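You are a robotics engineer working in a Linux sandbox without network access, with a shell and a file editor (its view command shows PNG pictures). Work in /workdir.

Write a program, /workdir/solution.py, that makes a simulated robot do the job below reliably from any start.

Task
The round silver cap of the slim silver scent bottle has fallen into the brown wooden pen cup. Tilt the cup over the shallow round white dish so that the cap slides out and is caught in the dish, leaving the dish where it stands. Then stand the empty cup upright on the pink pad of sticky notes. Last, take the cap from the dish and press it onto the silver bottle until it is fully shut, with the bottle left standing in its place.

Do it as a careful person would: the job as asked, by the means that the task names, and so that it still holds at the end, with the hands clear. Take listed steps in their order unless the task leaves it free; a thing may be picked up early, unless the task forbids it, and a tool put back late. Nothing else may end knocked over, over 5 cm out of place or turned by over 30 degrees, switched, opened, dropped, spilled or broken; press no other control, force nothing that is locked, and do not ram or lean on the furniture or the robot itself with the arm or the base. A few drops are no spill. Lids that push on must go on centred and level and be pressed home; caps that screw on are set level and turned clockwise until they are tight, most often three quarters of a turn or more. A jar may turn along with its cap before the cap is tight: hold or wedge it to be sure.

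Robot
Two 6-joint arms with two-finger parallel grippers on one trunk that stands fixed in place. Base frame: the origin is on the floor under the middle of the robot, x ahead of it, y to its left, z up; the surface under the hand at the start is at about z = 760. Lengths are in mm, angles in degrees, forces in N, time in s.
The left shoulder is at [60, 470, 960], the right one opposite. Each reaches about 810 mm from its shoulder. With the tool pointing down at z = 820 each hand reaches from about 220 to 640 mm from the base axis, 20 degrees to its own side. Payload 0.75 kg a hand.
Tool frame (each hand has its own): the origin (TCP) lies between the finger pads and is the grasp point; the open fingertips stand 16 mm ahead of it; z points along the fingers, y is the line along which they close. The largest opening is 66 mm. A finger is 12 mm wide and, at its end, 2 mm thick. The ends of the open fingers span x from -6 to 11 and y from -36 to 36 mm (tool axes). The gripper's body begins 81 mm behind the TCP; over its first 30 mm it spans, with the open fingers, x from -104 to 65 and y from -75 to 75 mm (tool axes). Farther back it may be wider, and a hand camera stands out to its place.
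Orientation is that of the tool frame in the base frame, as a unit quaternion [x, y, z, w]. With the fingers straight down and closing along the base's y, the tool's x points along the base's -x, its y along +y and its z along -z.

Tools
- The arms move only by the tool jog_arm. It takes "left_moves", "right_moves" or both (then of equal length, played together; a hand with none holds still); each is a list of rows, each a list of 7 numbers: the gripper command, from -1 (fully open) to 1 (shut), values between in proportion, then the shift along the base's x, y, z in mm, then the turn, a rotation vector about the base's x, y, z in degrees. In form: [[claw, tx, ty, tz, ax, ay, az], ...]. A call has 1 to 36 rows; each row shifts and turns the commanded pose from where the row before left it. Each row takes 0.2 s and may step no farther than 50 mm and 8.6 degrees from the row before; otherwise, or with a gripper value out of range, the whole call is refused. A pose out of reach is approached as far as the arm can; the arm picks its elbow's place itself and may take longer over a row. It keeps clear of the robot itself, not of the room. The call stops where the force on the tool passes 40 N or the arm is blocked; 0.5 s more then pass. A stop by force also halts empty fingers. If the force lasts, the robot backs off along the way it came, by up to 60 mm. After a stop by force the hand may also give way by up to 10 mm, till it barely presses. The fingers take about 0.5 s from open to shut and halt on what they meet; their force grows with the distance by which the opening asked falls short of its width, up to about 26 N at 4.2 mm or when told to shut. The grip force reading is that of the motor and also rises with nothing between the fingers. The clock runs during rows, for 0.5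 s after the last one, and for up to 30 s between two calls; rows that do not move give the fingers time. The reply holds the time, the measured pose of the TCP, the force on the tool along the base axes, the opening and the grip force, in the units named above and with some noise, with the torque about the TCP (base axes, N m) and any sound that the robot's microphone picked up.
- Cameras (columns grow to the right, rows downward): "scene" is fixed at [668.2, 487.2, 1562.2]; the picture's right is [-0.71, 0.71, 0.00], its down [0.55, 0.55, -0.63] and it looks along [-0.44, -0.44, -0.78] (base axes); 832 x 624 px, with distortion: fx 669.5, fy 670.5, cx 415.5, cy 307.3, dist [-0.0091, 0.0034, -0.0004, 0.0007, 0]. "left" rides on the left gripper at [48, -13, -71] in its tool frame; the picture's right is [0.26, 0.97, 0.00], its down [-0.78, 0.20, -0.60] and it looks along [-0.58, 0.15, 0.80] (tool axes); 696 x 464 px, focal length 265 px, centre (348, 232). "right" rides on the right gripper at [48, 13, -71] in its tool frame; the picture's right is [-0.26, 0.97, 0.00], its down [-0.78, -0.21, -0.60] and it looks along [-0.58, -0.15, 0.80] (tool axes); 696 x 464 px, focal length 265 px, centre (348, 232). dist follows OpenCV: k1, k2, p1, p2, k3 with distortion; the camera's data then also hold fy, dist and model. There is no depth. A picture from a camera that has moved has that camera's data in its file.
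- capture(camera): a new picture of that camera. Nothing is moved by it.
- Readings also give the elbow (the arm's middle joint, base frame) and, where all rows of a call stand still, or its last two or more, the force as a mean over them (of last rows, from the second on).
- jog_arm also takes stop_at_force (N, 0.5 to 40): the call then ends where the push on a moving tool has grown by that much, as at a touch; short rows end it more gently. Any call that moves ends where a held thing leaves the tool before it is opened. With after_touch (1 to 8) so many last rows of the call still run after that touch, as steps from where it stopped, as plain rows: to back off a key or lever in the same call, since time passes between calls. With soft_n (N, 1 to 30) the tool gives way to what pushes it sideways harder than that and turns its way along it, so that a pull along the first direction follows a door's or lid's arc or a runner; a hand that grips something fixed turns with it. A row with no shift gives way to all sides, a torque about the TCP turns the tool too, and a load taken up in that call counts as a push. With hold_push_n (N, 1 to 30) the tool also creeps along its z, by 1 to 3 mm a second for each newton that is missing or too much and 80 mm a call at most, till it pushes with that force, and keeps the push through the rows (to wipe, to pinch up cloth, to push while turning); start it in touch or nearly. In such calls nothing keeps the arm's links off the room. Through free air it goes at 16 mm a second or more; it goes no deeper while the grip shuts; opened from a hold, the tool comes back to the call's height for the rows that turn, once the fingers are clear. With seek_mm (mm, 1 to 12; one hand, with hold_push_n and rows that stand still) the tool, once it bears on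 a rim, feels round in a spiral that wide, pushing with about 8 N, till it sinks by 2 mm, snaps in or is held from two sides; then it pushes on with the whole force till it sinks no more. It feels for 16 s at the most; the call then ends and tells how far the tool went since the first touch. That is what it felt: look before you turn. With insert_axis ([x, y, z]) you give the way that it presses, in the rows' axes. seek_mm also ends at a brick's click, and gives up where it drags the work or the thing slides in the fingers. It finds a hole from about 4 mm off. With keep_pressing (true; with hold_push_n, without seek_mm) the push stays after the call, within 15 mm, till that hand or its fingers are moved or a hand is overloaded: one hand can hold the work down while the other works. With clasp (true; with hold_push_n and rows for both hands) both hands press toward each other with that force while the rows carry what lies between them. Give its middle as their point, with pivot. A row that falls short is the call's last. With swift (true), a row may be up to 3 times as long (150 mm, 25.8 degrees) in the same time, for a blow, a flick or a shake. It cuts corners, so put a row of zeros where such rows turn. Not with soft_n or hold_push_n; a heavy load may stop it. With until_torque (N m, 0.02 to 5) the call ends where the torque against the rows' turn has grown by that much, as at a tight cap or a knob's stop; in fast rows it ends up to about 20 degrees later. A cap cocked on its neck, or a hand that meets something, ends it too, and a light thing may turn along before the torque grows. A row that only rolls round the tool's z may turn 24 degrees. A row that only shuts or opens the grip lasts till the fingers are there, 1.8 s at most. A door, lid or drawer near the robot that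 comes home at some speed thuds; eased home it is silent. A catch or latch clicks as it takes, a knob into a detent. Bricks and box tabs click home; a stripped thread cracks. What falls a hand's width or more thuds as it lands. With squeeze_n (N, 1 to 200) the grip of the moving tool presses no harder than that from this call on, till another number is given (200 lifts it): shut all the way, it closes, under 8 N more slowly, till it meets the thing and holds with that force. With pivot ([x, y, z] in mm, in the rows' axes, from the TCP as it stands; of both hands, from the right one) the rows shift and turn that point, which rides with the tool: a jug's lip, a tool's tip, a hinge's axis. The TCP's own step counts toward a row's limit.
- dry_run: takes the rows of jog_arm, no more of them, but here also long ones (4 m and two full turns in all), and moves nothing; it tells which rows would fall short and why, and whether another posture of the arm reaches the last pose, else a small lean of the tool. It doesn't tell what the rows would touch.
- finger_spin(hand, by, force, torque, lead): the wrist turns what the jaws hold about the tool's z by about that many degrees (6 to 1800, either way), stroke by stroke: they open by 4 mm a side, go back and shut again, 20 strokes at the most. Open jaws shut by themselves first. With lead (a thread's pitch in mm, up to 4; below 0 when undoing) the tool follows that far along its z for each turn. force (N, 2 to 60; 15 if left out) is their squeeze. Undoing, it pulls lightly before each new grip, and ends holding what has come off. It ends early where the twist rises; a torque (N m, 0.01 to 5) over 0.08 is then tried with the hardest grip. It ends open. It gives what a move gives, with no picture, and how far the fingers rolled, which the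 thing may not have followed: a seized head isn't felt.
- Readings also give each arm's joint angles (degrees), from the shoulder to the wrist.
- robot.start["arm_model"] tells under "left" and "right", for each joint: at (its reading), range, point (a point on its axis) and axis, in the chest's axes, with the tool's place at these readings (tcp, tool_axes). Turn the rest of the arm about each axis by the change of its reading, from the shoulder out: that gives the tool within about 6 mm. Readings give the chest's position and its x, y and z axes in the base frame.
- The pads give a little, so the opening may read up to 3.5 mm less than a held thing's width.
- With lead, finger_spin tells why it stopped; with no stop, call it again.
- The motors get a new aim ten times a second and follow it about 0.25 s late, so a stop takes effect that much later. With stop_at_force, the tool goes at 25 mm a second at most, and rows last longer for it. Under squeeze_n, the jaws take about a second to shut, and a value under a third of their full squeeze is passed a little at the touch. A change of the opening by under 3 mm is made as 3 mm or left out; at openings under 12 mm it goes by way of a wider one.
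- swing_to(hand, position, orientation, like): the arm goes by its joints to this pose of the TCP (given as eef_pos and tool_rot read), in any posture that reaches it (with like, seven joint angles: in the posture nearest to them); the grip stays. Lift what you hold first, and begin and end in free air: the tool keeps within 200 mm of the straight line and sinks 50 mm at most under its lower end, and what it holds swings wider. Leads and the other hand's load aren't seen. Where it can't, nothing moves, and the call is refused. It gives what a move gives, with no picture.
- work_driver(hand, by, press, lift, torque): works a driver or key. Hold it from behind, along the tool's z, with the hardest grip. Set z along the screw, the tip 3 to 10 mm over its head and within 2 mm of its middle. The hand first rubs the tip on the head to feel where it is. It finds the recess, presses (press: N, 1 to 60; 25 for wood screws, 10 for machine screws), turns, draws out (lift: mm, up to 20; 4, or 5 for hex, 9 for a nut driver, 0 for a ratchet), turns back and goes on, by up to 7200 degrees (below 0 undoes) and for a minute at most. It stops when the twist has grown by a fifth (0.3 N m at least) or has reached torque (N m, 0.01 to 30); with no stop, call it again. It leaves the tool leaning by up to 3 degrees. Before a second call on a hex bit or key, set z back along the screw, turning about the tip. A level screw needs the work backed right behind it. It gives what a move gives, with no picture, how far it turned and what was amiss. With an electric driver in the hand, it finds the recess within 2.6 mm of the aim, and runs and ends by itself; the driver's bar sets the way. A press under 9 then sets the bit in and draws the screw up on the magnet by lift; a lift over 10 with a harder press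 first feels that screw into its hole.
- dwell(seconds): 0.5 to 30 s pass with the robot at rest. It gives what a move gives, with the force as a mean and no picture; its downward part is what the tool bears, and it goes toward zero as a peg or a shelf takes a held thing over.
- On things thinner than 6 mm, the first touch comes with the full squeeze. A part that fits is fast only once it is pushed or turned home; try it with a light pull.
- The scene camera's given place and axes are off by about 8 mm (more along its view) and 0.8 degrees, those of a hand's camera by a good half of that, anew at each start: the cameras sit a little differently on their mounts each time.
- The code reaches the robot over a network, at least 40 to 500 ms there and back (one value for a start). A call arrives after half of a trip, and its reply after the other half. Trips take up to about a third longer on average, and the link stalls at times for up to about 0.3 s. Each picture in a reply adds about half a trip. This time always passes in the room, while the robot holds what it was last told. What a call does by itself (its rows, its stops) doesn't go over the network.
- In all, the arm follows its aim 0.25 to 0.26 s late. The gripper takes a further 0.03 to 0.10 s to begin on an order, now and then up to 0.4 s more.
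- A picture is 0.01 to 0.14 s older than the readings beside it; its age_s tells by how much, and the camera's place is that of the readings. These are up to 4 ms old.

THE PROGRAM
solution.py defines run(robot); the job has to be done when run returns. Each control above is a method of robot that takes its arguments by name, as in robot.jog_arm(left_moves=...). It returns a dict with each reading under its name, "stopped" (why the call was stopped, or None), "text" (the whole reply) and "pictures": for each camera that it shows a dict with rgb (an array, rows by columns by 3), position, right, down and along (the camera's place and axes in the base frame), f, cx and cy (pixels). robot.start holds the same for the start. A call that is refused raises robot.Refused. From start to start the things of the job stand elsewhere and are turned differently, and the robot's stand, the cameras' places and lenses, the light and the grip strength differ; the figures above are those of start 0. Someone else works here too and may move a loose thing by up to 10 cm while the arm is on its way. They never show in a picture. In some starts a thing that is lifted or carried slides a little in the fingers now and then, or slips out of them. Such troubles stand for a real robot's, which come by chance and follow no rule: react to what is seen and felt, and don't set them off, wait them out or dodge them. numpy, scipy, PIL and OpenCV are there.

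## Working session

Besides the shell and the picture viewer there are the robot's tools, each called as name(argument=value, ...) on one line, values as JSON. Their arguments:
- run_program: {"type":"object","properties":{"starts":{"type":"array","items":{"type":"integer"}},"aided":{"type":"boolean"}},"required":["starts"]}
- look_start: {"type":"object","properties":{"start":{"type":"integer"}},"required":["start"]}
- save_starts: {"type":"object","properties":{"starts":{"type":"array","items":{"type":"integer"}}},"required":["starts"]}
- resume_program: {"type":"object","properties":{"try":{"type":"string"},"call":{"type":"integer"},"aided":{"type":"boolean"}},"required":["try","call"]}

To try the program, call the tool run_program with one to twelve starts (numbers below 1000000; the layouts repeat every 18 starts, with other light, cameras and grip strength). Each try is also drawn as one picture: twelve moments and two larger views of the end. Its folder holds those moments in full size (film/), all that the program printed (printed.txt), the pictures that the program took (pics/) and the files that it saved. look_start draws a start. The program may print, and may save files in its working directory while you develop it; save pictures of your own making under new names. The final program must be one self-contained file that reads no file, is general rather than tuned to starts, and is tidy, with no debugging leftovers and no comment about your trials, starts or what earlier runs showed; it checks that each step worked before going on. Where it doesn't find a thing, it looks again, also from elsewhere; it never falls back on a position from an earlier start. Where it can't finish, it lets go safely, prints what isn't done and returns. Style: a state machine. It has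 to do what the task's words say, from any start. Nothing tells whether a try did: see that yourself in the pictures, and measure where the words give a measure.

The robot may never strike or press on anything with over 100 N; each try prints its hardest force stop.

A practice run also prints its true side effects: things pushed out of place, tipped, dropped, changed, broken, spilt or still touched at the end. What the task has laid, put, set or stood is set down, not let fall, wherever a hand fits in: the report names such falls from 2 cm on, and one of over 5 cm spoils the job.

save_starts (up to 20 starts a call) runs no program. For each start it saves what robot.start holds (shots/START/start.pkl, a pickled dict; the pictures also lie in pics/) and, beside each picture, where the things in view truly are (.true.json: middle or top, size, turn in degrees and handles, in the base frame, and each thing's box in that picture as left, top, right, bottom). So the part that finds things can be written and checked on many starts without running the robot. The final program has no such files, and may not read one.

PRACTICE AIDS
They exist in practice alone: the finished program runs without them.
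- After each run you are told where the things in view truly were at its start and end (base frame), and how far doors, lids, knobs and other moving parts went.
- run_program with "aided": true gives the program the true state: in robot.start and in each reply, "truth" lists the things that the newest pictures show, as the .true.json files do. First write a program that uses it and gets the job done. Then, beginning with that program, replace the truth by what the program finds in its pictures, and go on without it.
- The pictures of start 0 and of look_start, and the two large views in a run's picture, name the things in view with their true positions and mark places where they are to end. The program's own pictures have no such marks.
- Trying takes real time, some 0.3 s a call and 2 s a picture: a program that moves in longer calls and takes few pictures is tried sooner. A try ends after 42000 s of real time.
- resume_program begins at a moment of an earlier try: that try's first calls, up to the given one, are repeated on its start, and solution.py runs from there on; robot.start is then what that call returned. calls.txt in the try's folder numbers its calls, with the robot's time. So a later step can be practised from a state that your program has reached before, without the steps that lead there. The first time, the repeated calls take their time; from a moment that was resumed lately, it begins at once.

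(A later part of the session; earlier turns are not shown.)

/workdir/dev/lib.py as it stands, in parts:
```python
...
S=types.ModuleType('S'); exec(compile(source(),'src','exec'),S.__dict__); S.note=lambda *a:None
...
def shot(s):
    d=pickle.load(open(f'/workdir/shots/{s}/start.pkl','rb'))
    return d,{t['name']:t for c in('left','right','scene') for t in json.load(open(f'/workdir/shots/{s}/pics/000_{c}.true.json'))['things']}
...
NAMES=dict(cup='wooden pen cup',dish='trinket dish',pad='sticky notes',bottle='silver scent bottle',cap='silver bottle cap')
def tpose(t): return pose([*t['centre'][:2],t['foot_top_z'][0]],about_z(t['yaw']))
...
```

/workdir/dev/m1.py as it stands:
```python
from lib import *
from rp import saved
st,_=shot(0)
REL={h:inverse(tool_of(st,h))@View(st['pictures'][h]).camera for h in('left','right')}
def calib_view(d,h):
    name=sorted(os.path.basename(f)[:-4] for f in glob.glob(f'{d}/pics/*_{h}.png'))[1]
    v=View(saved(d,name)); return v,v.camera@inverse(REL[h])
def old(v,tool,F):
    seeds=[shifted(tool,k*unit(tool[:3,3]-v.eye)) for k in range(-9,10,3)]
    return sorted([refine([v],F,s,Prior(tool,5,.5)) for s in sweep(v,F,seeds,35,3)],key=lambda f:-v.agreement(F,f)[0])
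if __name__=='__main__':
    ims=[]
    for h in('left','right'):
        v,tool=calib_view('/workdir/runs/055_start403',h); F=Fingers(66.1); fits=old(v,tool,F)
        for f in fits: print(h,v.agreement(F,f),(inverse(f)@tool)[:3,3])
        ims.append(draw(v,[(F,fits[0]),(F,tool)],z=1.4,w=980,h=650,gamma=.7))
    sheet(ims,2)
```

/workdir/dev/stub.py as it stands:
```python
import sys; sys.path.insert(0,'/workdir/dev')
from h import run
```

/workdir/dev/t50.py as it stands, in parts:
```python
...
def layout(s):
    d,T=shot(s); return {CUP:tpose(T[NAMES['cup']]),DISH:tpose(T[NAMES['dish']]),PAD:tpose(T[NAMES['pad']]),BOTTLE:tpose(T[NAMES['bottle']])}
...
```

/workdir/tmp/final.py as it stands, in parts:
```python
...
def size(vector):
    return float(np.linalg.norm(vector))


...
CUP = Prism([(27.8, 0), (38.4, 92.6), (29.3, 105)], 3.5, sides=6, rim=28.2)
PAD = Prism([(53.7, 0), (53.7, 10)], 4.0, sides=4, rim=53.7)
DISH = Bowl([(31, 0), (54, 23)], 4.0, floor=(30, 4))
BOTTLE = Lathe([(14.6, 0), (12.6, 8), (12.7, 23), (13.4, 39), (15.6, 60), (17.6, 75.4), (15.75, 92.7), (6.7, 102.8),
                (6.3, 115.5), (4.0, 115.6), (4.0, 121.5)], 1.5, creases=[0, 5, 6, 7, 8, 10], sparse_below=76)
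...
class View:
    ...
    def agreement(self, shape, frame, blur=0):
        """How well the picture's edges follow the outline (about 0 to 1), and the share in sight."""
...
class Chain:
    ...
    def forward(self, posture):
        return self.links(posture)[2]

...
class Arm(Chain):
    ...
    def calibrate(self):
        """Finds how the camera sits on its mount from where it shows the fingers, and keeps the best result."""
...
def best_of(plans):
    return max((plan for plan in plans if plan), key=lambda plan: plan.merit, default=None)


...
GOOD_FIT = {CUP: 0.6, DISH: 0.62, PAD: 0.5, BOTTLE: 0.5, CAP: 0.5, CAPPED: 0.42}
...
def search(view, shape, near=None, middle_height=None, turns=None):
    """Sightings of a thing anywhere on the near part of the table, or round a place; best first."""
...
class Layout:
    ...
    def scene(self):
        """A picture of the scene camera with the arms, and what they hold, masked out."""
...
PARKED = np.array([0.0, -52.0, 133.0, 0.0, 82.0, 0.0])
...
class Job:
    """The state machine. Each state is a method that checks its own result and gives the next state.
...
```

```bash
cd /workdir; sed -n 1930,2395p tmp/final.py
```

```text
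            if not grasp:
                return None
            load = Load(CUP, inverse(grasp.end) @ cup)
            steps = [(cup_pour, layout[DISH]), (cup_stand, pad_top(layout[PAD]))][self.cap_is_out:]
            moves = [step(arm, rest, load, place) for step, place in steps]
            grasp.leads_on = bool(moves[0])
            if grasp.leads_on:
                grasp.lead_into(moves[0])
            for (step, place), move, cost in zip(steps, moves, (1000, 100)):
                farther = shifted(place, unit((place[:3, 3] - arm.shoulder) * [1, 1, 0]) * 25)
                grasp.merit += move.merit - 25 * (not step(arm, rest, load, farther)) if move else -cost
            return grasp

        return self.either_arm(planner, layout.room(but={CUP: cup}))

    def reach_cup(self):
        plan = self.cup_plan(self.layout[CUP])
        if not plan:
            raise self.layout.miss(CUP, "cannot be taken where it is seen")
        self.set_off(plan)
        self.arm.grip(66)
        return self.reach_cup if self.anything_moved() else self.take_cup

    def take_cup(self):
        arm, cup = self.arm, self.layout[CUP]
        held = inverse(self.plan.end) @ cup
        for step, doubt in ((1, 19), (2, 4), (3, 3), (3, 2)):
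            seen = track(arm.look(), CUP, cup, doubt, 2.5)
            if seen.fit < GOOD_FIT[CUP]:
                raise self.layout.miss(CUP)
            cup = seen.frame
            self.layout.measured(CUP, cup)
            arm.move(cup_approach(cup @ inverse(held), cup[:3, 2])[step], 8, within=2)
        self.cup_home = cup[:3, 3]
        self.done.discard(STOOD)
        self.pick_up(CUP, held, 20)
        lean = turn_vector(align(arm.held[:3, 2], UP))
        if size(lean) > 60:
            arm.move(shifted(turned(arm.tool, turn(lean - 50 * unit(lean)), arm.tool[:3, 3]), UP * 30), 8)
        return self.next_step()

    def reach_dish(self):
        plan = cup_pour(self.arm, self.room(), self.arm.load, self.layout[DISH])
        if not plan:
            return self.put_cup_down
        return self.pour if self.bring_cup(plan) else self.next_step()

    def pour(self):
        arm, path = self.arm, self.plan.path
        for tilt, posture in zip(POURING_TILTS[1:], path[1:]):
            arm.run(blend(arm.joints, posture, 2 if tilt <= 90 else 0.35))
            if tilt == 90:
                arm.settle(arm.forward(posture), 3)
        back = [raised(arm, posture, 25) for posture in path[::-1]]
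        arm.run([step for a, b in zip([arm.joints, *back], back) for step in blend(a, b)])
        follow_load(arm, arm.look())
        return self.check_dish

    def check_dish(self):
        """Looks for the cap in the dish. If the dish stays hidden, that is left to the closer look later on."""
        layout = self.layout
        plan = cup_stand(self.arm, self.room(), self.arm.load, pad_top(layout[PAD]))
        for posture in [plan.path[0], PARKED] if plan else [PARKED]:
            self.travel(self.arm, posture)
            view = layout.scene()
            in_sight = view.agreement(DISH, layout[DISH])[1]
            if in_sight > 0.9:
                break
        layout.recheck(view)
        if self.dish_glitters(view):
            self.done.add(POURED)
        self.cap_is_out = POURED in self.done or in_sight < 0.75 or self.visits["pour"] >= 3
        return self.next_step()

    def dish_glitters(self, view):
        dish = track(view, DISH, self.layout[DISH], 5, 0.7).frame
        glitter = glitter_spot(view, dish, dish[:3, 3], 36)[1]
        return glitter > CAP_GLITTER

    def reach_pad(self):
        plan = cup_stand(self.arm, self.room(), self.arm.load, pad_top(self.layout[PAD]))
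        if not plan:
            return self.put_cup_down
        return self.stand_cup if self.bring_cup(plan) else self.next_step()

    def bring_cup(self, plan):
        """Goes to where a plan for the held cup begins. Gives whether the plan still holds there."""
        arm, load = self.arm, self.arm.load
        self.set_off(plan)
        follow_load(arm, arm.look())
        return not arm.load.differs(load) and not self.anything_moved()

    def leave_cup(self, cup):
        self.layout.places[CUP] = settled(cup)
        for frame in cup_parting(self.arm, self.layout.room(but={CUP: cup}), cup):
            self.arm.move(frame, 8)

    def left_standing(self, view, cup, support):
        """The pose of the cup where it was let go. If it has come along with the fingers, they take hold of it."""
        seen = track(view, CUP, pose(cup[:3, 3], align(cup[:3, 2], support[:3, 2]) @ cup[:3, :3]), 9, 3)
        if seen.fit > GOOD_FIT[CUP]:
            return seen.frame
        raise Setback("the cup has stuck between the fingers") if self.cup_stuck_in_hand() else self.layout.miss(CUP)

    def stand_cup(self):
        arm, plan, layout = self.arm, self.plan, self.layout
        cup, pad = self.set_down(PAD, layout[PAD],
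                                 lambda pad: stood(arm.load, pad_top(pad), plan.heading, plan.lean), 66)
        self.leave_cup(cup)
        view = arm.look()
        cup = self.left_standing(view, cup, pad)
        view.hide(carry(cup, CUP.hull), 3)
        under = shifted(pad, UP * (cup - pad_top(pad))[2, 3])
        seen = track(view, PAD, under, 10, 2)
        if seen.fit > GOOD_FIT[PAD] and seen.share > 0.15:
            under = seen.frame
        place = carry(inverse(pad_top(under)), cup[:3, 3])
        layout.places[CUP] = pose(carry(pad_top(layout[PAD]), place * [1, 1, 0]), standing(cup)[:3, :3])
        centred = size(place[:2]) < min(8 + 4 * self.visits["stand_cup"], 20)
        if centred and angle_between(cup[:3, 2], pad[:3, 2]) < 8:
            self.done.add(STOOD)
        return self.next_step()

    def put_cup_down(self):
        """Sets the cup on a free spot, if possible on one from which an arm can take it on.
        A cup that has turned too far in the fingers to be stood is laid on its side."""
        arm, plans = self.arm, []
        for leans, spot in itertools.product((STANDING_LEANS, [LYING_LEAN]), free_spots(self.room(), self.cup_home)):
            if plans and (plans[-1].leads_on or plans[0].lean not in leans):
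                break
            plan = cup_stand(arm, self.room(), arm.load, spot, leans)
            onward = plan and self.cup_plan(settled(plan.end @ arm.load.frame))
            if onward:
                plan.leads_on, plan.taker, plan.merit = onward.leads_on, onward.arm, plan.merit + onward.merit
                plans.append(plan)
        plan = best_of(plans)
        if not plan:
            raise Setback("there is no room to put the cup down")
        if not self.bring_cup(plan):
            return self.put_cup_down
        cup, _ = self.set_down(None, plan.foot, lambda foot: stood(arm.load, foot, plan.heading, plan.lean), 66)
        self.leave_cup(cup)
        if plan.lean != LYING_LEAN:
            self.layout.places[CUP] = standing(self.left_standing(arm.look(), cup, plan.foot))
        self.failures.clear()
        if plan.taker is not arm:
            self.failures[arm] = 5
            self.layout.correct(-self.layout.error / 2)
        return self.recover if plan.lean == LYING_LEAN else self.next_step()

    # -- the cap

    def look_for_cap(self, place, most):
        """Looks down on a place, and again from other sides if the cap is not seen well.
        Gives whether the cap lies there, and notes how."""
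        layout = self.layout
        at_dish = size(place[:2] - layout[DISH][:2, 3]) < 10
        best, cap = 1.0 if at_dish else 1.2, None
        for _ in range(most):
            look = self.either_arm(lambda arm, room: overlook(arm, room, np.r_[place[:2], TABLE], self.sights))
            if not look:
                break
            self.set_off(look)
            self.sights.append(look.sight)
            view, dish = self.arm.look(), layout[DISH]
            if at_dish:
                dish = self.measure_dish(view)
                place = dish[:3, 3]
            elif size(place[:2] - layout[BOTTLE][:2, 3]) < 90:
                view.hide(carry(track(view, BOTTLE, layout[BOTTLE], 15, 2).frame, BOTTLE.hull))
            spot, glitter = glitter_spot(view, dish, place, 42)
            seen = glitter > CAP_GLITTER - 0.1 and search_cap(view, dish, spot)
            if seen and seen.merit > best:
                best, cap = seen.merit, inverse(dish) @ seen.frame
                if seen.merit > 1.3 and seen.share > 0.98:
                    break
        if cap is None:
            return False
        level = pose(layout[DISH][:3, 3])
        self.cap, self.sights = resting(level @ cap, level), []
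        return True

    def measure_dish(self, view):
        seen = track(view, DISH, self.layout[DISH], 15, 2)
        if seen.fit < GOOD_FIT[DISH] - 0.12:
            raise self.layout.miss(DISH)
        dish = pose(seen.frame[:3, 3], align(UP, seen.frame[:3, 2]))
        self.layout.measured(DISH, dish)
        return dish

    def find_cap(self):
        if self.look_for_cap(self.layout[DISH][:3, 3], 3):
            self.done.add(POURED)
            return self.reach_cap
        return self.search_table

    def search_table(self):
        """Looks for the cap wherever something new glitters, and at the foot of the bottle if it has been there.
        A cap that has never been seen is taken to be still in the cup."""
        layout = self.layout
        self.park(self.arm)
        view = layout.scene()
        view.hide(carry(layout[BOTTLE], BOTTLE.hull), 6)
        if self.dish_glitters(view):
            raise Setback("the cap is not made out in the dish")
        places = layout.strays([view, *self.hand_views()], self.first_views)
        if self.visits["hook_cap"]:
            places.append(layout[BOTTLE][:3, 3])
        if any(self.look_for_cap(place, 2) for place in places):
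            return self.reach_cap
        if self.cap is not None:
            raise Setback("the cap is nowhere to be seen")
        self.done.discard(POURED)
        self.cap_is_out = False
        return self.next_step()

    def reach_cap(self):
        """Goes for a grasp that leads on to the bottle, or else for one from which the cap can be laid better."""
        cap, dish, bottle = self.cap, self.layout[DISH], self.layout[BOTTLE]
        plan = self.either_arm(lambda arm, room: cap_plan(arm, room, cap, cap_holds(arm, room, bottle)))
        if not plan:
            handy = self.handy_rests()
            plan = self.either_arm(lambda arm, room: cap_turning(arm, room, cap, dish, handy))
        self.set_off(plan, "no hand can take the cap as it lies")
        self.arm.grip(plan.opening)
        return self.take_cap

    def take_cap(self):
        arm, cap = self.arm, self.cap
        held = inverse(self.plan.end) @ cap
        for step, doubt in ((1, 10), (2, 3), (3, 2), (4, 2)):
            view = arm.look()
            seen = track(view, CAP, cap, doubt, 3, kind=GlitteringSighting)
            if step == 1:
                seen = self.second_opinion(view, seen)
                if angle_between(seen.frame[:3, 2], cap[:3, 2]) > 22 and seen.merit > 1.1:
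                    turning = align(cap[:3, 2], seen.frame[:3, 2])
                    self.cap = resting(turned(cap, turning, carry(cap, CAP.middle)), self.layout[DISH])
                    return self.reach_cap
            if seen.merit < 0.8:
                raise Setback("the cap is not where it was")
            cap = pose(seen.frame[:3, 3], align(cap[:3, 2], seen.frame[:3, 2]) @ cap[:3, :3])
            arm.move(cap_approach(cap @ inverse(held))[step], 6, within=1.5 if step > 1 else 3)
        self.cap = cap
        self.pick_up(CAP, held, 35)
        if cap_purchase(arm.load) < 2.5 and self.visits["put_cap_back"] < 3:
            return self.put_cap_back
        return self.next_step() if POURED in self.done else self.lay_cap

    def put_cap_back(self):
        """Lowers a cap that has slid out to the fingertips to where it lay, so that it can be taken anew."""
        arm = self.arm
        self.set_down(None, self.cap, lambda cap: shifted(arm.tool, carry(cap - arm.held, CAP.middle)), 36)
        arm.move(cap_approach(arm.tool)[0], 8)
        return self.next_step()

    def second_opinion(self, view, seen):
        """Searches afresh, from this second side, which way the cap points."""
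        expected = carry(self.cap, CAP.middle)
        spot = view.at_height(view.pixels(carry(seen.frame, CAP.middle)), expected[2])
        other = search_cap(view, shifted(self.layout[DISH], spot - expected), spot)
        return other if other and other.merit > seen.merit + 0.12 else seen

    def handy_rests(self):
        """The merits of the ways in which the cap can rest; those that were tried already count for less."""
        layout = self.layout
        if self.handy is None and BOTTLE in layout.places:
            self.handy = handiness(self.rig.arms, layout.room(), layout[DISH], layout[BOTTLE])
        return (0 if self.handy is None else self.handy) - 20 * self.rests_tried

    def lay_cap(self):
        arm, dish = self.arm, self.layout[DISH]
        plan = cap_laying(arm, self.layout.room(), arm.load, dish, self.handy_rests())
        if not plan:
            return self.lower_load
        self.set_off(plan)
        self.rests_tried += [axis @ CAP_RESTS[plan.rest] > 0.9 for axis in CAP_RESTS]
        self.set_down(DISH, dish, lambda dish: laid(arm.load, dish, plan.end[:3, :3], plan.axis), 36)
        arm.move(cap_approach(arm.tool)[0], 8)
        return self.next_step()

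    # -- the bottle

    def reach_bottle(self):
        arm, load, bottle = self.arm, self.arm.load, self.layout[BOTTLE]
        if self.gauge and self.gauge.lost:
            self.blind_headings.append(self.gauge.heading)
            self.gauge = None
        plan = cap_fitting(arm, self.layout.room(), load, bottle, self.blind_headings)
        if not plan:
            return self.lay_cap
        self.set_off(plan)
        self.gauge = Gauge(arm, bottle, plan.heading, slack=0.03 * len(self.blind_headings))
        if not self.gauge.measure(19):
            arm.move(shifted(arm.tool, UP * 15 - arm.tool[:3, 2] * 25), 8)
            if not self.gauge.measure(33):
                raise self.layout.miss(BOTTLE)
            self.layout.places[BOTTLE] = pose((*carry(self.gauge.bottle, UP * NECK)[:2], TABLE))
            return self.reach_bottle
        return self.reach_bottle if arm.load.differs(load) else self.post_watcher

    def post_watcher(self):
        arm, watcher, bottle = self.arm, self.rig.other(self.arm), self.layout[BOTTLE]
        room = self.layout.room([ball for posture in self.plan.path[::2] for ball in arm.balls(posture)])
        post = watch_post(watcher, room, bottle, self.plan.heading + 8 * arm.sign)
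        if post:
            with contextlib.suppress(Setback):
                self.travel(watcher, post.path[0])
                watcher.grip(66)
                self.gauge.post(watcher)
        return self.bring_cap_over

    def bring_cap_over(self):
        arm, gauge = self.arm, self.gauge
        arm.move(cap_descent(arm, arm.load, gauge.bottle, gauge.heading)[1], 8, within=4)
        return self.hook_cap if gauge.measure(5) and gauge.within_reach() else self.reach_bottle

    def hook_cap(self):
        """Comes down in small steps, and stops before a rim that lands on the neck bears on it."""
        arm, gauge = self.arm, self.gauge
        shift = about_z(gauge.heading) @ [*next(self.aim_shifts), 0]
        self.rig.sounds.clear()
        for height in (28, 18):
            arm.move(shifted(gauge.target(height), shift), 6)
        arm.brace(gauge.target(-8))
        looks, behind, gain = [13, 8], 0.0, 0.0
        for _ in range(90):
            if looks and gauge.foot[2] < looks[0]:
                looks = [height for height in looks if height < gauge.foot[2]]
                if not gauge.measure(2):
                    return self.lift_cap_off
            height = gauge.foot[2]
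            if height < -5.5 or behind > (4.5 if gain < 0.5 else 6.5):
                break
            here, below = (gauge.target(each)[:3, 3] + shift for each in (height, height - 1.5))
            arm.creep(below - here + (0.4 if height > 3 else 0.2) * (here - arm.tool[:3, 3]),
                      0.3 * (height > 8) * difference(arm.tool, gauge.target(height))[1])
            gain = height - gauge.foot[2]
            behind = max(0.0, 0.9 * behind + (1.5 - gain) * np.interp(height, [2.5, 4, 8, 10], [1, 0.45, 0.45, 0]))
        follow_load(arm, arm.look())
        return self.level_cap if gauge.foot[2] < -4 else self.lift_cap_off

    def lift_cap_off(self):
        arm, gauge = self.arm, self.gauge
        arm.move(shifted(arm.tool, arm.held[:3, 2] * 22), 5, within=7)
        ready = not gauge.lost and gauge.measure(3) and gauge.watcher and gauge.within_reach()
        return self.hook_cap if ready else self.reach_bottle

    def level_cap(self):
        """Turns the hooked cap upright about the neck inside it, and lets it drop on."""
        arm, hooked, pivot = self.arm, self.arm.tool, carry(self.arm.held, UP * 3)
        lean = turn_vector(align(arm.held[:3, 2], self.gauge.bottle[:3, 2]))
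        for share in (0.25, 0.5, 0.75, 1.0):
            target = shifted(turned(hooked, turn(share * lean), pivot), -UP * 3 * share)
            arm.move(target, 4)
            arm.settle(shifted(target, UP * min(0.0, (arm.tool - target)[2, 3])), 2.5)
            if self.gauge.foot[2] > -2.5 and not self.rig.heard("snap"):
                return self.lift_cap_off
        if not (self.rig.heard("snap") or self.gauge.measure(3) and self.gauge.on_neck):
            return self.lift_cap_off
        arm.load = None
        self.layout.places[CAPPED] = self.layout.places.pop(BOTTLE)
        arm.grip(45)
        arm.move(cap_approach(arm.tool)[0], 8)
        self.park(self.rig.other(arm))
        return self.reach_top

    def reach_top(self):
        self.set_off(self.either_arm(lambda arm, room: cap_press(arm, room, self.layout[CAPPED])),
                     "no hand can press on the cap")
        self.arm.grip(0)
        return self.press_cap

    def press_cap(self):
        """Presses with the fingertips until the cap is heard to snap, and keeps them from pushing sideways.
        A press off its middle only cocks the cap, so each further press aims a little differently."""
        arm, bottle, axes = self.arm, self.layout[CAPPED], self.plan.end[:3, :3]
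        shift = about_z(heading_of(axes[:, 2])) @ [*next(self.press_shifts), 0]
        for height, doubt in ((22, 17), (12, 4), (6, 2)):
            view = arm.look()
            seen = track(view, CAPPED, bottle, doubt, 2, pivot=UP * CAPPED.height)
            if seen.fit < 0.7 and track(view, BOTTLE, bottle, doubt, 2, pivot=UP * NECK).fit > seen.fit + 0.15:
                self.layout.places[BOTTLE] = self.layout.places.pop(CAPPED)
                raise Setback("the cap is not on the bottle")
            if seen.fit < GOOD_FIT[CAPPED]:
                raise self.layout.miss(CAPPED)
            bottle = seen.frame
            arm.move(shifted(over_cap(bottle, axes, height), shift), 5, within=2)
        touch = over_cap(bottle, axes, 0)[:3, 3] + shift
        for _ in range(50):
            arm.creep((touch - arm.tool[:3, 3]) * [0.5, 0.5, 0] - UP * 2)
            force = arm.reading("force")
            if force[2] > 33 or size(force) > 37 or self.rig.heard("snap") or arm.tool[2, 3] < touch[2] - 12:
                break
        for _ in range(30):
            arm.creep((touch - arm.tool[:3, 3]) * [0.5, 0.5, 0] + UP * 4)
            if arm.tool[2, 3] > touch[2] + 4:
                break
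        arm.move(over_cap(bottle, axes, 40), 8)
        if not self.rig.heard("snap"):
            return self.press_cap
        self.done.add(SHUT)
        return self.finish

    def finish(self):
        for arm in self.rig.arms:
            self.park(arm)
        self.layout.recheck(self.layout.scene())
        state = self.next_step()
        return None if state == self.finish else state

    # -- when something goes wrong

    def back_off(self, arm):
        """Frees a hand from whatever it is at."""
        if arm.load and arm.opening < arm.load.shape.radius:
            arm.load = None
        if arm.tool[2, 3] > TABLE + 200:
            return
        if arm.load:
            away = arm.held[:3, 2] if arm.held[2, 2] > 0.8 else UP
            arm.move(shifted(arm.tool, away * 30), 8)
        else:
            arm.grip(min(66, arm.opening + 14))
            arm.move(shifted(arm.tool, UP * 10 - arm.tool[:3, 2] * 60), 8)

    def recover(self):
        for arm in (self.arm, self.rig.other(self.arm)):
            with contextlib.suppress(Setback):
                self.back_off(arm)
        for arm in (self.rig.other(self.arm), self.arm):
            with contextlib.suppress(Setback):
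                self.park(arm)
        return self.survey

    def lower_load(self):
        """Lowers the load until it touches, however it sits in the fingers, and opens the hand."""
        arm = self.arm
        if arm.load.shape is CAP:
            place = self.layout[DISH][:3, 3] + UP * 8
        else:
            place = free_spots(self.room(), self.cup_home)[0][:3, 3]
        self.set_off(overlook(arm, self.room(), place + UP * 40, rolls=[0]), "there is no room to put it down")
        points = carry(arm.tool, arm.load.points)
        down = shifted(arm.tool, place - np.r_[points[:, :2].mean(0), points[:, 2].min()])
        arm.move(shifted(down, UP * 30), 8)
        arm.lower(shifted(down, -UP * (5 if arm.load.shape is CAP else 15)))
        shape, thing, arm.load = arm.load.shape, arm.held, None
        arm.grip(min(66, arm.opening + 14))
        if shape is CUP:
            self.leave_cup(thing)
        return self.recover

    def let_go(self):
        """Puts down whatever is still held, and takes both hands out of the way."""
        self.failures[self.arm] += 5
        for careful in (True, True, False, False):
            if self.arm.load:
                state = self.put_cup_down if self.arm.load.shape is CUP else self.lay_cap
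                with contextlib.suppress(Setback):
                    (state if careful else self.lower_load)()
        self.recover()


def run(robot):
    Job(robot).run()
```

```bash
cd /workdir/dev; cat p5.py; echo ------; cat p10.py; echo -----; cat experiments.py | head -80; ls ../shots | wc -l; ls ../runs | tail -5
```

```text
from m1 import *
cams,lay=pickle.load(open('/workdir/tmp/cams.pkl','rb'))
class Rb:
    start=dict(st); Refused=Exception
job=S.Job(Rb)
def put(a,q):
    T=a.forward(q); Rb.start[a.name+'_eef_pos']=T[:3,3]; Rb.start[a.name+'_tool_rot']=Rotation.from_matrix(T[:3,:3]).as_quat(); Rb.start[a.name+'_joint angles']=np.insert(q,2,0)
strip=block((280,600),(-280,600),(TABLE,TABLE+100),40)
if __name__=='__main__':
  for s,c in sorted(cams.items(),key=lambda kv:kv[1]['position'][0])[:16]:
    c=dict(c,rgb=np.zeros((624,832,3))); v0=View(c); out=[]
    for a in job.rig.arms:
        for w in(0,-25,-50,-75,-100) if a.name=='left' else (0,):
            v=copy.copy(v0); v.free=v0.free.copy(); put(a,PARKED+[w,0,0,0,0,0])
            for p in a.parts(): v.hide(p,8)
            bad=sum(any(v.shows(v.outline(sh,tpose(l[NAMES[k]]))[1]).mean()<.8*v0.shows(v0.outline(sh,tpose(l[NAMES[k]]))[1]).mean() for k,sh in(('cup',CUP),('dish',DISH),('pad',PAD),('bottle',BOTTLE))) for l in lay)
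            out.append(f"{a.name[0]}{w}: {100*(v0.shows(v0.pixels(strip)).mean()-v.shows(v.pixels(strip)).mean()):.0f}%/{bad}")
    print(s,np.round(c['position']),*out)
------
from p5 import *
import h as H
ds=sorted(glob.glob('/workdir/runs/076_*')+glob.glob('/workdir/runs/068_*')+glob.glob('/workdir/runs/055_*')+glob.glob('/workdir/runs/067_*'))
for d in ds[int(sys.argv[1])::2]:
    s=int(d.split('start')[-1]); names=sorted(os.path.basename(f)[:-4] for f in glob.glob(f'{d}/pics/*_scene.png'))[:2]
    if len(names)<2: continue
    V=[]
    for n in names:
        v=View(saved(d,n))
        for a in job.rig.arms:
            q=PARKED if n!='000_scene' else a.posture(View(saved(d,'000_'+a.name)).camera@inverse(REL[a.name]),np.array([40,10,80,0,100,40]),-60)
            if q is None: q=np.array([56.8,45.6,25.1,0,110,56.6])
            put(a,q)
            for p in a.parts(): v.hide(p,8)
        V.append(v)
    out=[]
    for k,sh in(('cup',CUP),('dish',DISH),('pad',PAD),('bottle',BOTTLE)):
        B=[best_of(search(v,sh)) for v in V]; t=tpose(lay[s%18][NAMES[k]])
        out.append(k+' '+'/'.join(f'{b.merit:.2f}:{size((b.frame-t)[:2,3]):.0f}' if b else '-' for b in B)+(' !!' if size((best_of(B).frame-t)[:2,3])>32 else ''))
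    print(s,*out,flush=True)
-----
"""Dev-only: provoke rare situations to test the recovery states."""
from lib import *
class Lay(S.Job):
    laid=False
    def reach_pad(self):
        if self.laid: return super().reach_pad()
        self.laid=True; keep=S.STANDING_LEANS; S.STANDING_LEANS=()
        try:
            s=self.put_cup_down()
            while s==self.put_cup_down: s=s()
            return s
        finally: S.STANDING_LEANS=keep
def dropper(state,shape):
    class Drop(S.Job):
        dropped=False
        def set_off(self,plan,*a):
            arm=plan and plan.arm
            if arm and not self.dropped and arm.load and arm.load.shape is shape and self.visits[state]:
                self.dropped=True
                path=route(arm,self.layout.room_for(arm),arm.joints,plan.path[0],56,arm.load,180)
                arm.run(path[:max(2,len(path)//3)]); arm.grip(66); arm.grip(0); print('TEST DROP',arm.held[:3,3].round())
            return super().set_off(plan,*a)
    return Drop
BY_START={60:Lay,61:dropper('reach_dish',CUP),62:dropper('reach_bottle',CAP),63:dropper('reach_pad',CUP)}
class LeftOnly(S.Job):
    def __init__(self,robot):
        super().__init__(robot); keep=S.cap_holds
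        S.cap_holds=lambda arm,room,bottle: keep(arm,room,bottle) if arm.name=='left' else {}
BY_START={304:LeftOnly}
BY_START={}
class Back(S.Job):
    """forces one put_cap_back, and one hooking that ends beside the neck"""
    def take_cap(self):
        s=super().take_cap()
        return self.put_cap_back if self.arm.load and not self.visits['put_cap_back'] else s
    def hook_cap(self):
        if self.visits['hook_cap']>1: return super().hook_cap()
        g=self.gauge; g.bottle=shifted(g.bottle,about_z(g.heading)@[-20,0,0]); keep=g.measure; g.measure=lambda d:True
        try: return super().hook_cap()
        finally: g.measure=keep
class Beside(S.Job):
    """drops the cap beside the neck once"""
    def hook_cap(self):
        if self.visits['hook_cap']>1: return super().hook_cap()
        g=self.gauge; g.bottle=shifted(g.bottle,about_z(g.heading)@[-24,0,0]); g.measure=lambda d:True
        return super().hook_cap()
BY_START={301:Back,306:Beside}
BY_START={306:Beside,302:Beside,305:dropper('reach_bottle',CAP)}
BY_START={}
120
078_start0
079_start406
079_start510
079_start516
079_start523
```

```bash
cd /workdir/dev; cat > p11.py <<'E'
from lib import *
def put(Rb,a,q):
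    T=a.forward(q); Rb.start[a.name+'_eef_pos']=T[:3,3]; Rb.start[a.name+'_tool_rot']=Rotation.from_matrix(T[:3,:3]).as_quat(); Rb.start[a.name+'_joint angles']=np.insert(q,2,0)
for s in range(600+int(sys.argv[1]),700,2):
    d,T=shot(s)
    class Rb:
        start=dict(d); Refused=Exception
        @staticmethod
        def capture(camera): return dict(d,text='')
    job=S.Job(Rb); v=job.layout.scene()
    for a in job.rig.arms: a.calibrate()
    m=[a.mount_fit for a in job.rig.arms]
    for a in job.rig.arms: put(Rb,a,PARKED)
    vp=job.layout.scene(); out=[]
    for k,sh in(('cup',CUP),('dish',DISH),('pad',PAD),('bottle',BOTTLE)):
        if NAMES[k] not in T: out.append(k+' NOT IN VIEW'); continue
        t=tpose(T[NAMES[k]]); b=best_of(search(v,sh)); sh0=v.agreement(sh,t)[1]; sh1=vp.agreement(sh,t)[1]
        err=size((b.frame-t)[:2,3]) if b else 999
        if not b or err>28 or b.merit<GOOD_FIT[sh]+.04 or sh1<.85: out.append(f"{k} m{b.merit if b else 0:.2f} e{err:.0f} share {sh0:.2f}/{sh1:.2f}")
    if min(m)<1.0: out.append(f'mount {m[0]:.2f} {m[1]:.2f}')
    print(s,np.round(v.eye),*out,flush=True)
E
(OMP_NUM_THREADS=1 python3 p11.py 0 > ../tmp/p11a.txt 2>&1 &  OMP_NUM_THREADS=1 python3 p11.py 1 > ../tmp/p11b.txt 2>&1; wait); sort ../tmp/p11a.txt ../tmp/p11b.txt | grep -v '\]$'
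```

```text
601 [  30.  828. 1497.] cup m1.12 e9 share 1.00/0.00 dish m0.97 e12 share 1.00/0.00 bottle m0.30 e443 share 0.00/0.00
606 [ 461.  556. 1571.] bottle m0.43 e7 share 1.00/1.00
610 [ 848. -159. 1441.] cup m1.17 e35 share 1.00/1.00 dish m0.95 e38 share 1.00/1.00 pad m1.02 e42 share 1.00/1.00 bottle m0.85 e37 share 1.00/1.00
615 [ 230.  733. 1336.] bottle m0.45 e11 share 1.00/1.00
619 [ 872. 1064. 1602.] dish m0.94 e32 share 1.00/1.00 bottle m0.73 e42 share 1.00/1.00
622 [-329.  199. 2017.] cup m1.21 e41 share 1.00/1.00 dish m1.17 e45 share 1.00/1.00 pad m1.04 e46 share 1.00/1.00 bottle m0.74 e44 share 1.00/1.00
625 [ 890.  611. 1851.] bottle m0.48 e24 share 1.00/1.00
635 [ 815.  449. 1827.] bottle m0.45 e4 share 1.00/1.00
636 [ 323. 1108. 1644.] cup m1.17 e31 share 1.00/1.00 dish m0.83 e31 share 1.00/1.00 bottle m0.28 e149 share 0.16/1.00
640 [ 608.  877. 1881.] cup m1.11 e43 share 1.00/1.00 dish m0.78 e41 share 1.00/1.00 pad m0.75 e40 share 1.00/1.00 bottle m0.62 e48 share 1.00/1.00
646 [ 664.  342. 1620.] cup m1.17 e29 share 1.00/1.00 dish m0.99 e32 share 1.00/1.00 pad m1.20 e28 share 1.00/1.00 bottle m0.74 e40 share 1.00/1.00
651 [ 308.  667. 1450.] bottle m0.52 e12 share 1.00/1.00
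653 [ 832.  349. 1393.] bottle m0.50 e13 share 1.00/1.00
655 [  34.  567. 1757.] cup m0.34 e508 share 0.00/0.43 pad m0.78 e13 share 0.69/0.46
660 [ 879.  494. 1364.] dish m0.98 e31 share 1.00/1.00 bottle m0.82 e37 share 1.00/1.00
669 [ 186.  613. 1485.] pad m1.07 e11 share 1.00/0.53 bottle m0.46 e19 share 1.00/1.00
674 [ 469.  658. 1590.] dish m1.05 e29 share 1.00/1.00 bottle m0.75 e32 share 1.00/1.00
678 [ 695.  428. 1572.] bottle m0.45 e16 share 1.00/1.00
688 [ 592.  548. 1425.] bottle m0.52 e9 share 1.00/1.00
689 [ 782.  660. 1697.] bottle m0.42 e6 share 1.00/1.00
691 [ 603.  656. 1605.] bottle m0.40 e24 share 1.00/1.00
693 [  14. -322. 1561.] dish m0.30 e441 share 0.17/1.00 bottle m0.29 e222 share 0.00/1.00
694 [ -34.  427. 1699.] pad m0.88 e18 share 0.65/0.42
```

```bash
cd /workdir; cp dev/stub.py solution.py
```

```text
(no output)
```

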